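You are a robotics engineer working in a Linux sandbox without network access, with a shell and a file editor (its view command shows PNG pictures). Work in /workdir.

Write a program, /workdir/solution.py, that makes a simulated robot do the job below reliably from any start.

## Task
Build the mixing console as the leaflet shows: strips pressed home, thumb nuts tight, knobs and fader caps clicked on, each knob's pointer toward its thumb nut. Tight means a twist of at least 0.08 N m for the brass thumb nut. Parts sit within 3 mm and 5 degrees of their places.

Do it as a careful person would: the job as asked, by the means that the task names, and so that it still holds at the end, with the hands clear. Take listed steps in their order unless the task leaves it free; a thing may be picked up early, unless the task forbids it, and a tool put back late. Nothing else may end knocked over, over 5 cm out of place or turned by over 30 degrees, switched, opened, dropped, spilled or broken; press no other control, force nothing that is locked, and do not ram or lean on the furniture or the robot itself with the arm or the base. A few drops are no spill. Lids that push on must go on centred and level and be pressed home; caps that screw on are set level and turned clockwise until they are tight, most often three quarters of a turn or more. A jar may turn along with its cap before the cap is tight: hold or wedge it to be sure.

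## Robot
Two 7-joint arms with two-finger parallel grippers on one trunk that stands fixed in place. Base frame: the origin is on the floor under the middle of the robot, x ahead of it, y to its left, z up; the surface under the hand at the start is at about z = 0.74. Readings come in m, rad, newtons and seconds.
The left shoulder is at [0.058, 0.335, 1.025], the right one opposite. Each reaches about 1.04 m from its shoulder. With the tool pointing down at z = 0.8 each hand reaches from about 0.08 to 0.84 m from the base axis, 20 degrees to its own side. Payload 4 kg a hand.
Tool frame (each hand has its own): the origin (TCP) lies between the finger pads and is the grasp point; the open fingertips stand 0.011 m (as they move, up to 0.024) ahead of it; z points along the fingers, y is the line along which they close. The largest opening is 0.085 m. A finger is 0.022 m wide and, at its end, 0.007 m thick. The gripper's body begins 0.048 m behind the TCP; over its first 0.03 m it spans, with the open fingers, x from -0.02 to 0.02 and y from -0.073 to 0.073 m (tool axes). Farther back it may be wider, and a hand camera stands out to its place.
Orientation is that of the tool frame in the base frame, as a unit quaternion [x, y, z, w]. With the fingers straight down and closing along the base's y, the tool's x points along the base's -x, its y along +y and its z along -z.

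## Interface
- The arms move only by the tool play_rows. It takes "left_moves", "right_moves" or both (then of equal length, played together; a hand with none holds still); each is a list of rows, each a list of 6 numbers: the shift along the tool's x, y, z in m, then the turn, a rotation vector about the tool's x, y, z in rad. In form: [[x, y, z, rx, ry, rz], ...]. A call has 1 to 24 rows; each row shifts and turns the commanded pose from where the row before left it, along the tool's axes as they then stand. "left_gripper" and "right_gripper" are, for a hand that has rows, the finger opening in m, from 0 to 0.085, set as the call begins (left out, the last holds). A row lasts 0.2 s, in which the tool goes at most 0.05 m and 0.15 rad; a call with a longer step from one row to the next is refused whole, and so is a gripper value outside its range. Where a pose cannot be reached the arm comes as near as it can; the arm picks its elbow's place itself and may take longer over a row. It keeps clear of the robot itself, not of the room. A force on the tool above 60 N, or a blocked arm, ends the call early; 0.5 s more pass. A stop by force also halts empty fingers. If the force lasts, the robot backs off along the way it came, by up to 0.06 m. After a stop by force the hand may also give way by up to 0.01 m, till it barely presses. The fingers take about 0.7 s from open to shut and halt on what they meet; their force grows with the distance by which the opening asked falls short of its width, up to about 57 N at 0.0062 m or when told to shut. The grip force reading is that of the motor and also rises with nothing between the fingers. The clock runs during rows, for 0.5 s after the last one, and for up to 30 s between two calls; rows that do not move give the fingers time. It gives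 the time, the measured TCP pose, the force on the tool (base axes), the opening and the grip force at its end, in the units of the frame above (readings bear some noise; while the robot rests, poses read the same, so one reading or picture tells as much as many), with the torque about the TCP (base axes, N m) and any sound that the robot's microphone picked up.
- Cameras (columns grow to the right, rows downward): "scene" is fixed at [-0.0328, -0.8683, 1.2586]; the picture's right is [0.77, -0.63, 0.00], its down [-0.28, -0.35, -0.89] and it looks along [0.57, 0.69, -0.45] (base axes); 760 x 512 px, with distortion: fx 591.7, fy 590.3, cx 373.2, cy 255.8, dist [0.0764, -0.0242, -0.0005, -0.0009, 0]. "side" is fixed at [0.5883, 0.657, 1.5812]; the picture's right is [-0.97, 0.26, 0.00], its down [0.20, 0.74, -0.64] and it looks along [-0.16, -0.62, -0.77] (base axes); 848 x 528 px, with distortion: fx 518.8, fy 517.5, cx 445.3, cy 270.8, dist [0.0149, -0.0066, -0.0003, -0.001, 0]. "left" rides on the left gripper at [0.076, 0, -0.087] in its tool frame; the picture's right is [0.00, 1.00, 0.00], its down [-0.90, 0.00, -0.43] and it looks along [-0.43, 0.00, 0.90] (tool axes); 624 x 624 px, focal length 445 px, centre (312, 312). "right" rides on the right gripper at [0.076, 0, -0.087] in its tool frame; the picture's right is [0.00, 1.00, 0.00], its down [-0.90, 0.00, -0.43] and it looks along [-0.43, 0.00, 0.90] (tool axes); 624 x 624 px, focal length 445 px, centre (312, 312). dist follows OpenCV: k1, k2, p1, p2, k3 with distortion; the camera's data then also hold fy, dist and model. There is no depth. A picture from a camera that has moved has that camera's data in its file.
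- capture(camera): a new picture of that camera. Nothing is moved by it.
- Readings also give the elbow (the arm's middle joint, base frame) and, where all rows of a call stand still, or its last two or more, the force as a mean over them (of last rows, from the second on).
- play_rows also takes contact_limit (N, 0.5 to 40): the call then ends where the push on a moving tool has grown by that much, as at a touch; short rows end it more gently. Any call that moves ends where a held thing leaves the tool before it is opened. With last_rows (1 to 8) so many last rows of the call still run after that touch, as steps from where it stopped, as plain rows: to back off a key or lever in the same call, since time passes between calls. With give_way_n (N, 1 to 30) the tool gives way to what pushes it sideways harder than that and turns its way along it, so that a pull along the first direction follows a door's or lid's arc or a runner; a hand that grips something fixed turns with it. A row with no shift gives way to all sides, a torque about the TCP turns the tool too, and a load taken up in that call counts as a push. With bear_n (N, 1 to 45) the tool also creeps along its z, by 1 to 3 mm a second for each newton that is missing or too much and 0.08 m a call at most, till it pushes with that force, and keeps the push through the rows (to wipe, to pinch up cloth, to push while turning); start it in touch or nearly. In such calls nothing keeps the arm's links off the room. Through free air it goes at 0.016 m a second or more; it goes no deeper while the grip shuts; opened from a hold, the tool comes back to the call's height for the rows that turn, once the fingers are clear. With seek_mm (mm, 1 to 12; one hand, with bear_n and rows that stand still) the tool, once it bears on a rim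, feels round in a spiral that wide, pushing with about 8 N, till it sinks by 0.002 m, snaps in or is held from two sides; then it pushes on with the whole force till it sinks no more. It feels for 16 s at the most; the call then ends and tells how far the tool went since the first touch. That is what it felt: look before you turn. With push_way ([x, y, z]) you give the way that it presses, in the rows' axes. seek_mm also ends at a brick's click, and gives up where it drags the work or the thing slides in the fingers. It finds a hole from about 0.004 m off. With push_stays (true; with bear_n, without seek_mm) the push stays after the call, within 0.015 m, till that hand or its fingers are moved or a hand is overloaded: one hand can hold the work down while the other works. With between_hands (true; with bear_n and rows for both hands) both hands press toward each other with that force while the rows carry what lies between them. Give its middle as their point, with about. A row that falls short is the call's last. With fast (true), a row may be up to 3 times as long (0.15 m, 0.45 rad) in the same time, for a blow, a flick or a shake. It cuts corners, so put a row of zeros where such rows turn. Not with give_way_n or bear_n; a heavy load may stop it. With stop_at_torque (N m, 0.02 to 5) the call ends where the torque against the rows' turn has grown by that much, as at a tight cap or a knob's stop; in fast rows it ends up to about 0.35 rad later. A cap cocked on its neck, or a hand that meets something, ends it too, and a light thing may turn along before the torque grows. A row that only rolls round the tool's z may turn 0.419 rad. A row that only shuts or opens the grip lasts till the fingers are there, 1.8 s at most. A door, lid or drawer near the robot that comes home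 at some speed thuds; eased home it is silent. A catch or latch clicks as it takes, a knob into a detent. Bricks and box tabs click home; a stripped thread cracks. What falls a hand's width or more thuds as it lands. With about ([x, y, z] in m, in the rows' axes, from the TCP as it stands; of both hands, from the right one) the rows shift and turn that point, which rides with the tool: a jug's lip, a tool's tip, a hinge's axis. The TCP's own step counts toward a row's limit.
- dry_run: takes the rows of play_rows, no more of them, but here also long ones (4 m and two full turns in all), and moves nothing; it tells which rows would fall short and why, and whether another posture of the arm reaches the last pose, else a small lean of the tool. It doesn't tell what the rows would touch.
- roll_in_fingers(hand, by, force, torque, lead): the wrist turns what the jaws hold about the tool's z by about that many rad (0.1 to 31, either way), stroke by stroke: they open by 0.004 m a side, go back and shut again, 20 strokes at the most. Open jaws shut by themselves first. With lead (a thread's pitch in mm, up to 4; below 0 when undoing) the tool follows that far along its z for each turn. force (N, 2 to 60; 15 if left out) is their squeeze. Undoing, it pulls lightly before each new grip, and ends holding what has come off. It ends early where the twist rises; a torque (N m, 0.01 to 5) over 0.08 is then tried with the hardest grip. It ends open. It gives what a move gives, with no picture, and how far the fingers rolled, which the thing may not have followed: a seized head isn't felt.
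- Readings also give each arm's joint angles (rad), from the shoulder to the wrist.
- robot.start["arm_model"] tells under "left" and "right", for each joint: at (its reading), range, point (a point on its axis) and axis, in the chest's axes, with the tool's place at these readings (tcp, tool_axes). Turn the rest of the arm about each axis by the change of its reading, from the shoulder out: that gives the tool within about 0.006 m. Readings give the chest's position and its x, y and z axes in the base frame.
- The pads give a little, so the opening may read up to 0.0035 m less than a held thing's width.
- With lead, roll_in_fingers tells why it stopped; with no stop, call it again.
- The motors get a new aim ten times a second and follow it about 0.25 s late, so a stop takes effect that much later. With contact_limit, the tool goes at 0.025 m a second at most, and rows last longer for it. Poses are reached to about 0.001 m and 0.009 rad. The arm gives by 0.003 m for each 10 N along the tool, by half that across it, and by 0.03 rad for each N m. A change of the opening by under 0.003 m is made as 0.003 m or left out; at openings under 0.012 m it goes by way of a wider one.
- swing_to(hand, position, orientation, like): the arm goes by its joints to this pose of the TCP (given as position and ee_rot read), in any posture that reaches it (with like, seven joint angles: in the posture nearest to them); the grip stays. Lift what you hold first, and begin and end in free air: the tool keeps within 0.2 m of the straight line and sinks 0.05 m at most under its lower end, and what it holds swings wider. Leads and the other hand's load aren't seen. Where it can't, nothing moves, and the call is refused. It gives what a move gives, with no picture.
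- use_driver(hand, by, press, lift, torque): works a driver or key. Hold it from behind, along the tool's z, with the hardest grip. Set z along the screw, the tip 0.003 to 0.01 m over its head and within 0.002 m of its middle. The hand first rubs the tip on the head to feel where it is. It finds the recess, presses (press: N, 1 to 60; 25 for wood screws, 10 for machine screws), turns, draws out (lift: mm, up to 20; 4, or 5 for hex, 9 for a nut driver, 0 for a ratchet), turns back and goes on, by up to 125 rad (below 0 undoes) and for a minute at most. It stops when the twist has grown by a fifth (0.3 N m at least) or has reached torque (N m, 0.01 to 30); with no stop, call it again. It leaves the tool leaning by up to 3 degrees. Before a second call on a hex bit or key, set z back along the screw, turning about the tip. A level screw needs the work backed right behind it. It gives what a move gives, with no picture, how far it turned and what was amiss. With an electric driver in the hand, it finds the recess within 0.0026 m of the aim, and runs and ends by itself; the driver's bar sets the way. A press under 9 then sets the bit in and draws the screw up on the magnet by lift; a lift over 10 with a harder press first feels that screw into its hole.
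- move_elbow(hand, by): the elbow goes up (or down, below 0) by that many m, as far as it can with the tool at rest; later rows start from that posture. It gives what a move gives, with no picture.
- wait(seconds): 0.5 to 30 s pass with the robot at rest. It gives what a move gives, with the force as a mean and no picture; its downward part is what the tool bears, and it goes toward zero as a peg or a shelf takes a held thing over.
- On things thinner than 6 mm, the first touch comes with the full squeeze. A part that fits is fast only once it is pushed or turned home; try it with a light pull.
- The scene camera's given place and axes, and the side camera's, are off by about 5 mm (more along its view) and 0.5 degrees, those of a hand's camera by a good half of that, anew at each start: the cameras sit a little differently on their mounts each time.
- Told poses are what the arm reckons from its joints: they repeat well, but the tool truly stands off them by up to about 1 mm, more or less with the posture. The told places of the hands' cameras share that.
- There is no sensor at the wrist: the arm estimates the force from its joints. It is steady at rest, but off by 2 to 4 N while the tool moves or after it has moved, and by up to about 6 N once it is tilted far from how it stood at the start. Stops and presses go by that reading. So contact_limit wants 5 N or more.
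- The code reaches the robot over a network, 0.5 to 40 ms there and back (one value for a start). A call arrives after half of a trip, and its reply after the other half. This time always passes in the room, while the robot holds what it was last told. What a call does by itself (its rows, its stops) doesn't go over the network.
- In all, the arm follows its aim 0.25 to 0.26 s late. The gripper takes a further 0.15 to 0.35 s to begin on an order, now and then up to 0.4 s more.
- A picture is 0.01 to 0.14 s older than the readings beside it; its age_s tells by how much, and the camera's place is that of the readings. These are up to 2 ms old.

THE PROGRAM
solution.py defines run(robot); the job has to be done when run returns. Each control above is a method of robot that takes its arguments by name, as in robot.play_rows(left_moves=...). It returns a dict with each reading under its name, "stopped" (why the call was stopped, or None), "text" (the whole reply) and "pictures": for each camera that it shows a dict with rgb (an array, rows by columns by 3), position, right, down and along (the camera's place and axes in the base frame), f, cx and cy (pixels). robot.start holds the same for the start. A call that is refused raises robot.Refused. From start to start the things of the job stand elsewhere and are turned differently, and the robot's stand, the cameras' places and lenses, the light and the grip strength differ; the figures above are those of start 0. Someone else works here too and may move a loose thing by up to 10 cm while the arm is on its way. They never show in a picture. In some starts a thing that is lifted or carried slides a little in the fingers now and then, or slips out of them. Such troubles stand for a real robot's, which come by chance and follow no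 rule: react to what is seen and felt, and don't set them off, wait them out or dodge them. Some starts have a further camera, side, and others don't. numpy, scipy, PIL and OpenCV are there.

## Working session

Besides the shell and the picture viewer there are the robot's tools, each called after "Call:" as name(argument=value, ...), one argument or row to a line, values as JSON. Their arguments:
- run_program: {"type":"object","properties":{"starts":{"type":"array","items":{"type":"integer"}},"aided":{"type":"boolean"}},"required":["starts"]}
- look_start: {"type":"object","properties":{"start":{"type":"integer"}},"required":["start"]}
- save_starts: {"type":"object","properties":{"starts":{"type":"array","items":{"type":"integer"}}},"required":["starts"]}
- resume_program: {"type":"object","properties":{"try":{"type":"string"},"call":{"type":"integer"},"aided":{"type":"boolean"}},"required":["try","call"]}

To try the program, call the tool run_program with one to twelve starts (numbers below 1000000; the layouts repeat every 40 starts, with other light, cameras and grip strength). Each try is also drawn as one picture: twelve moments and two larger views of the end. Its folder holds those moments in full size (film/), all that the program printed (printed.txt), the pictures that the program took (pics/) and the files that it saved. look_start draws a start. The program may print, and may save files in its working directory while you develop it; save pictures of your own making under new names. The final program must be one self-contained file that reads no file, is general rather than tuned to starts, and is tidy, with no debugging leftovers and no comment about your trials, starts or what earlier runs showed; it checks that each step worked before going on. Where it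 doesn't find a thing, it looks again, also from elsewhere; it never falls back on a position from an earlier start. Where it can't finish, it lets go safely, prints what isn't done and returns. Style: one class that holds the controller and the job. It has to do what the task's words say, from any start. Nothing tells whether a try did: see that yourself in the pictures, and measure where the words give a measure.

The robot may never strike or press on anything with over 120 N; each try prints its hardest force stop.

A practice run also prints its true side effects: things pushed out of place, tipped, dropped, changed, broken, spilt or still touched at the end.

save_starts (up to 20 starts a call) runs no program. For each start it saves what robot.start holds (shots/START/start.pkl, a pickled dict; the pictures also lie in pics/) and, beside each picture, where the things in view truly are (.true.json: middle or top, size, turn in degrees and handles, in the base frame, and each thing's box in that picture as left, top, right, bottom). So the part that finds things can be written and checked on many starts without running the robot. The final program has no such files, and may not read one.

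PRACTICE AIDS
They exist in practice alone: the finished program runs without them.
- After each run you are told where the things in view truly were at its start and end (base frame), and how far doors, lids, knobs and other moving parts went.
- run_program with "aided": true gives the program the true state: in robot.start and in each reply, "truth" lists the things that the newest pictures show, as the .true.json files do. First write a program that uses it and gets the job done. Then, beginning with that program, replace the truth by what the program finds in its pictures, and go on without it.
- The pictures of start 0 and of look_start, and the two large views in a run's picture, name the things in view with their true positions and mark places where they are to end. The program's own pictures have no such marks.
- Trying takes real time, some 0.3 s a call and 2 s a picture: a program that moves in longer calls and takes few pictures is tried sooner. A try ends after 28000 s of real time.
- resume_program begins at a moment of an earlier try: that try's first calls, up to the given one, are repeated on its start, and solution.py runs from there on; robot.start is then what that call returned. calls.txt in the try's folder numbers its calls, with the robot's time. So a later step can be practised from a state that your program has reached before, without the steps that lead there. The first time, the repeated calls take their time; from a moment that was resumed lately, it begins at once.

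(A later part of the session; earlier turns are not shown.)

View /workdir/pics/last_046.png

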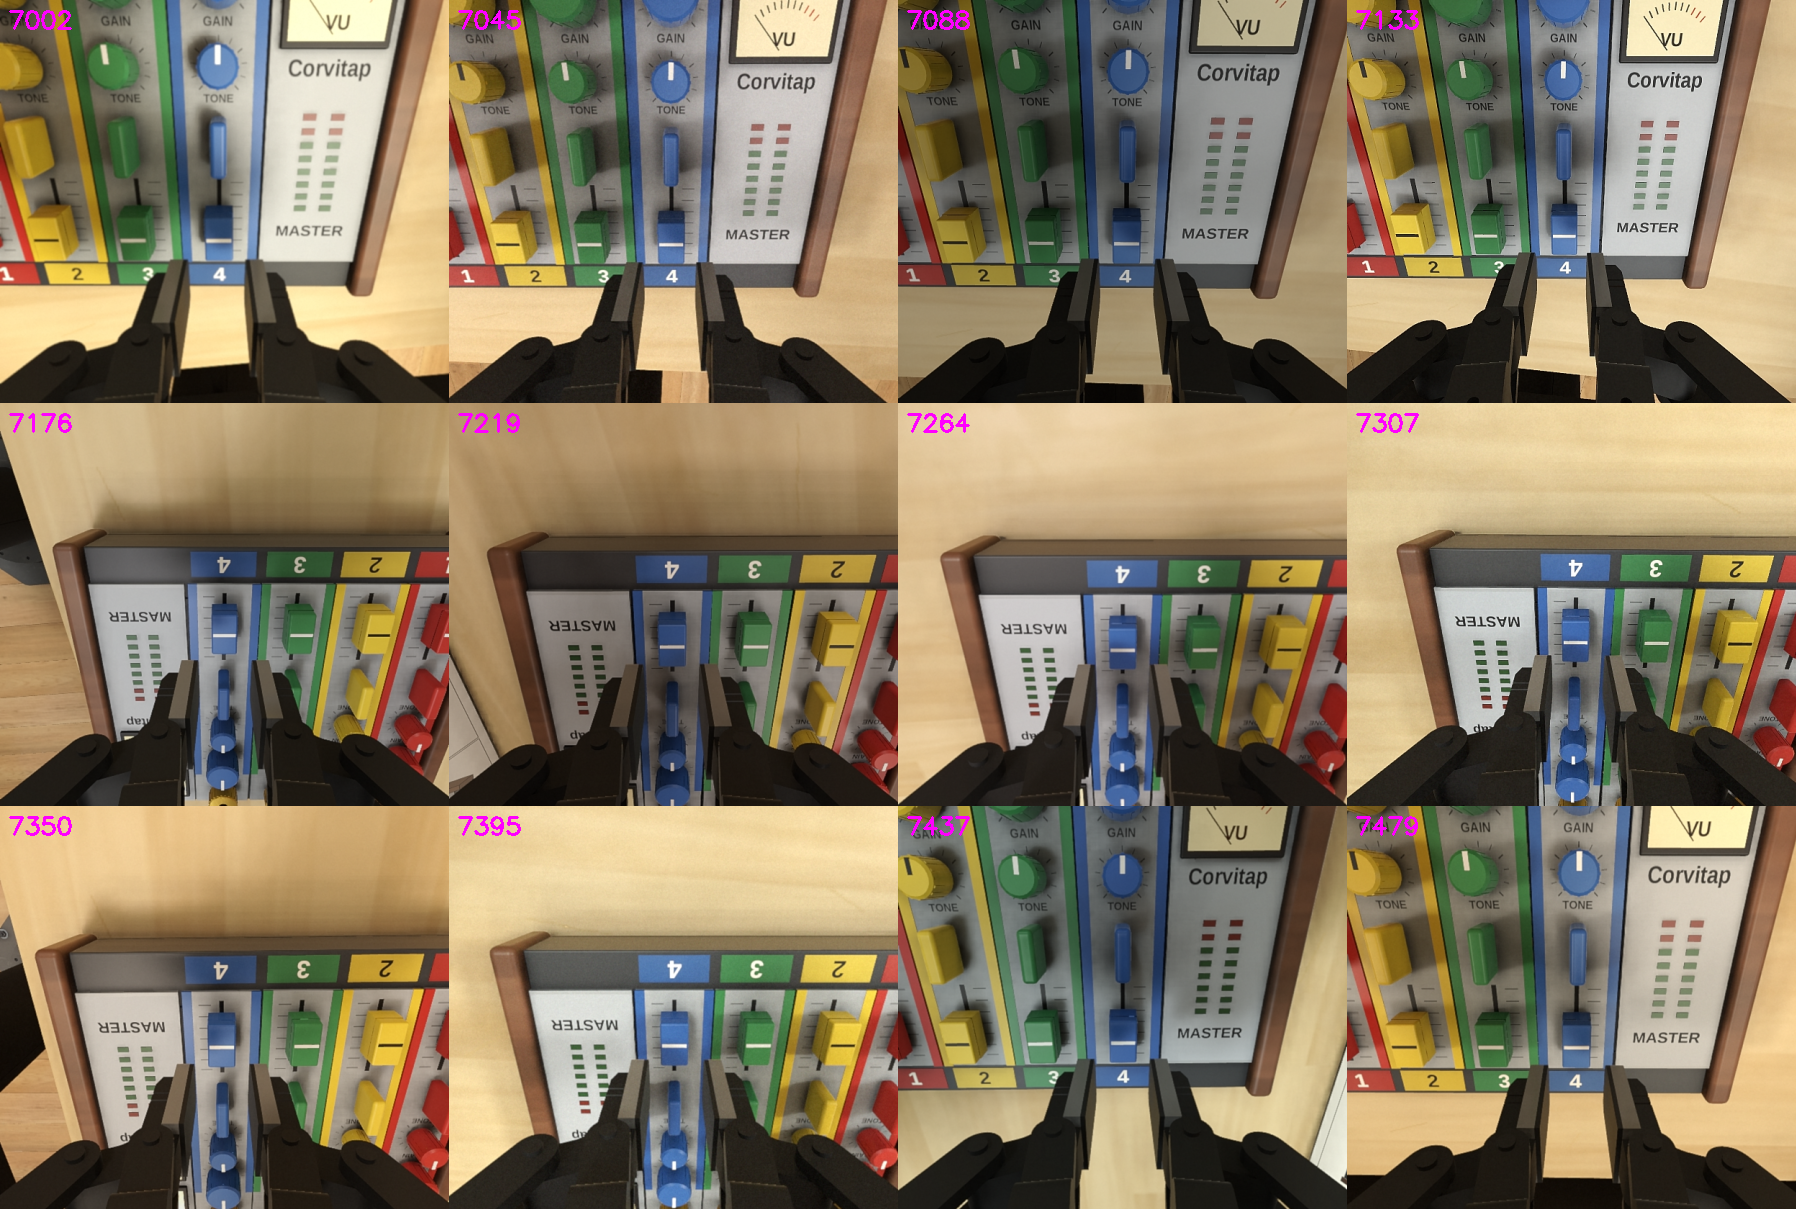

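View /workdir/pics/red_046.png

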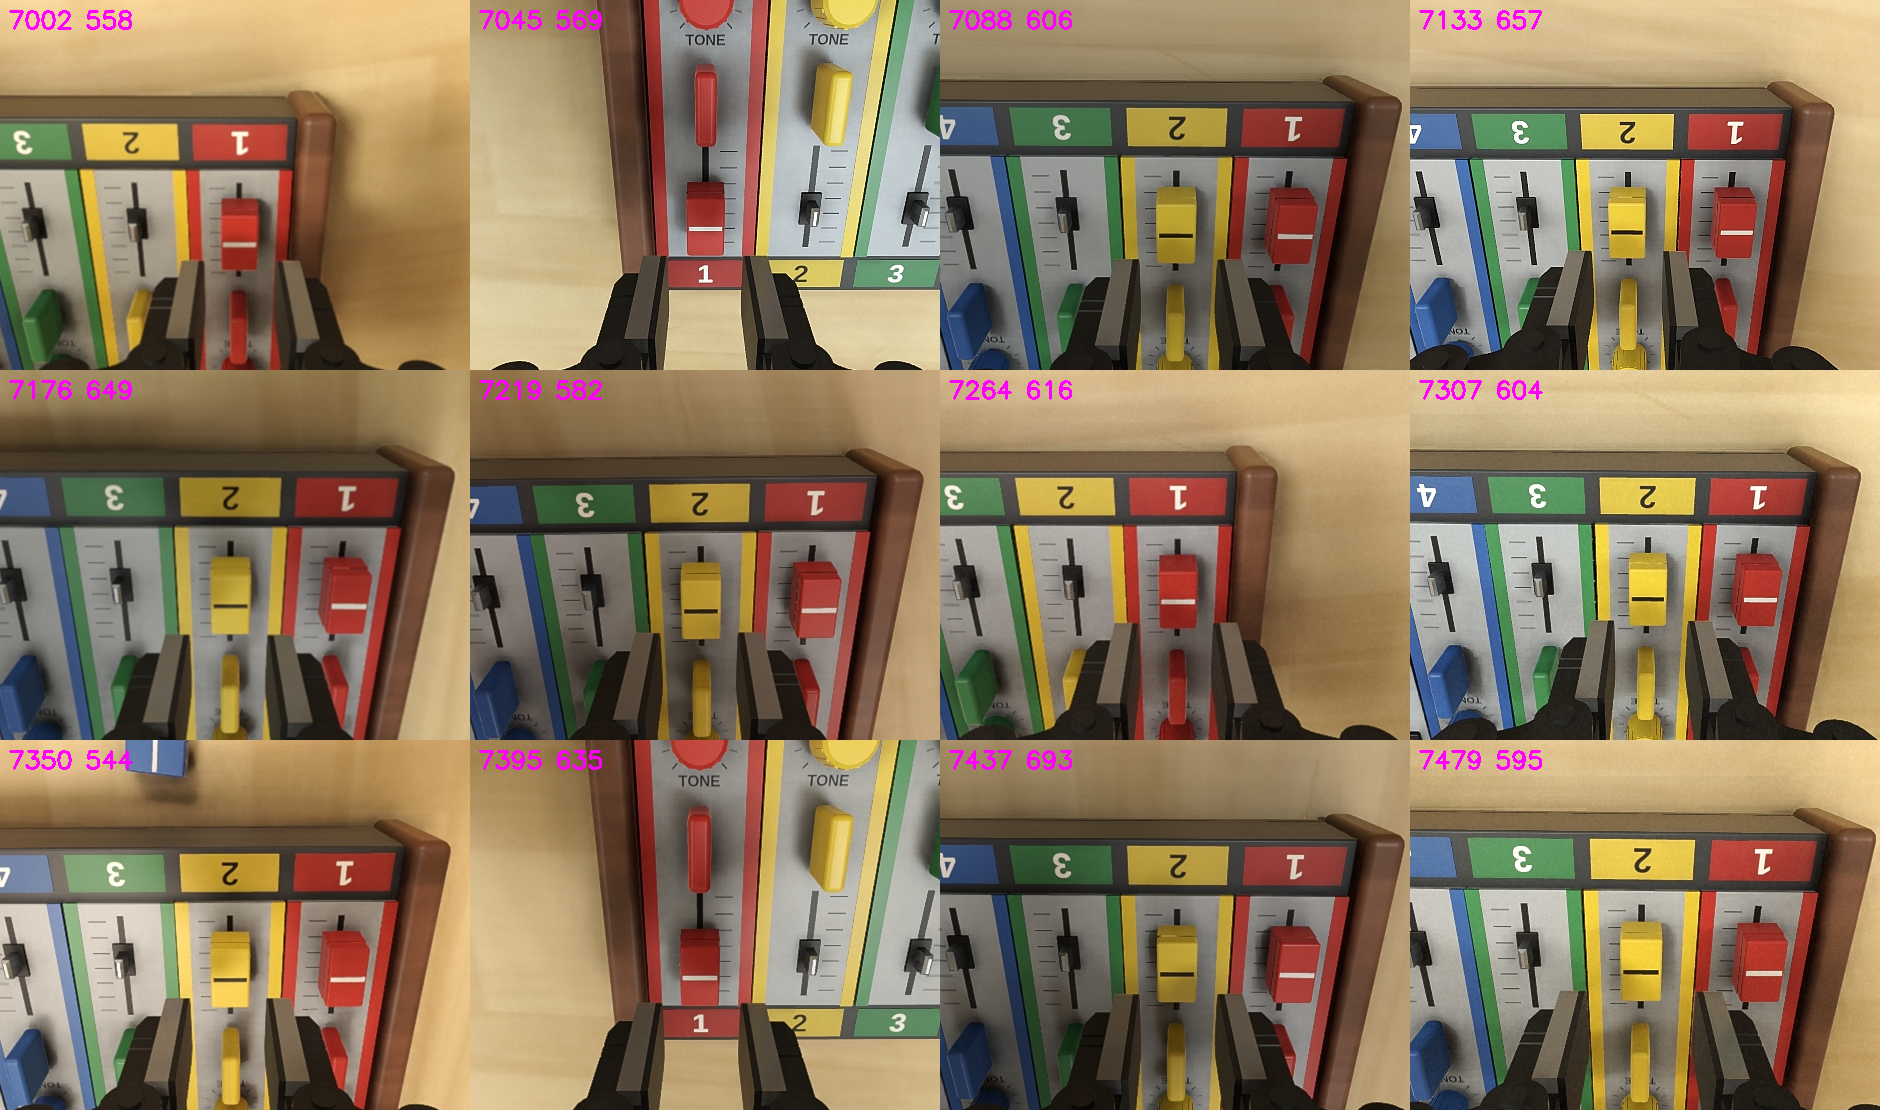

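```bash
cd /workdir; grep -n -i -E "open\(|pickle|truth|imread|imwrite|debug|trial|start [0-9]|TODO|print\(|^class |^import|^from" solution.py; grep -n "#" solution.py | cut -c1-160; awk 'length>120' solution.py | wc -l; python3 - <<'E'
import ast,re
s=open('/workdir/solution.py').read(); t=ast.parse(s)
names=[n.name for n in ast.walk(t) if isinstance(n,ast.FunctionDef)]
print([n for n in names if len(re.findall(r'\b'+n+r'\b',s))<2])
consts=set(re.findall(r'\b[A-Z][A-Z_]{2,}\b',s)); print([c for c in consts if len(re.findall(r'\b'+c+r'\b',s))<2])
E
```

```text
6:from functools import lru_cache, reduce
7:from itertools import combinations, islice, product
8:from types import SimpleNamespace
10:import cv2
11:import numpy as np
12:from scipy.ndimage import maximum_filter1d
13:from scipy.signal import detrend
14:from scipy.spatial.transform import Rotation
15:from scipy.stats import theilslopes
1384:class ConsoleBuilder:
2034:            print(f"{name_of(*seat)}: {trouble}" if seat else trouble)
2059:        print("Not done: " + ", ".join(undone) if undone else "The console is built.")
24:# Brightness, red/green and blue/green of each paint, as logarithms relative to the table top.
31:# The console's frame: x across the bays, y toward the studs.  A strip's frame has the same axes.
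39:# Per small part: its place along the strip, the height of its underside there, its width, its height.
49:# Poses and shapes
332:# Seeing
334:# Typical tones (red/green, blue/green) of each kind of pixel, in light, sheen and shade.
499:# Finding things
501:# How strongly a pixel of each sort (table, own colour, other colour, grey, wood, dark) speaks for a paint.
988:# Planning
991:IDLE_ELBOWS = {"left": np.array([0.31, -0.32, 1.35]), "right": np.array([0.31, 0.32, 1.35])}  # Those of the other arm.
993:LEAST_LEAN = 0.2  # With the upper arm nearer to upright than this, the shoulder may swing round.
998:RELAY_COST = 5.0  # What it costs to set a part down and pick it up once more.
1000:# How high over its seat a part is stopped when it misses its bay, stud, shaft or lever.
1350:# The job
1352:# Left-hand poses (x, y, z, forward lean, spin) from which its camera covers its half of the bench.
1356:GRIPPED_PUSH, FULL_PUSH = 27.0, 47.0  # N; under more than the first, a small part slides between the fingers.
1357:PUSH_GIVE = 0.65 * MM  # The most that the arm gives for each newton.
1358:GRIP_GIVE = 0.08  # rad by which the console lags behind the fingers that turn it.
1359:NUT_TORQUE = 0.16  # N m, twice what counts as tight.
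1360:POINTER_SLACK = 0.04  # rad
1361:MOST_TILT = 0.2  # rad by which a part that is to be fitted may have tipped between the fingers.
1362:PATIENCE = 4500.0  # s after which nothing is tried any more.
1363:OVERREACH = 3.5 * MM  # A grasp that turns a small part over is shallow, so the hand aims a little past it.
1390:        self.snaps = 0  # How many more snaps than pops were heard since a part was brought to its seat.
1391:        self.popped = False  # Whether a fit was heard to come loose.
1395:        self.lead = None  # Where a part was last lost from the map.
1396:        self.blanks = []  # Places where a close look showed nothing.
1397:        self.misgrips = []  # Tool poses at which a grip failed.
1399:    # Moving
1520:    # Looking
1714:    # Handling
1907:            self.glide([tool_frame([*place, 0, 0, tool_numbers(self.tool())[5]])])  # The hand drifts as it rolls.
1978:                self.snaps = 1  # It lies in its seat and holds against a pull.
0
['__init__']
['MORPH_ELLIPSE', 'ZXY', 'FILLED', 'INTER_LINEAR', 'BORDER_REPLICATE', 'BORDER_CONSTANT']
```

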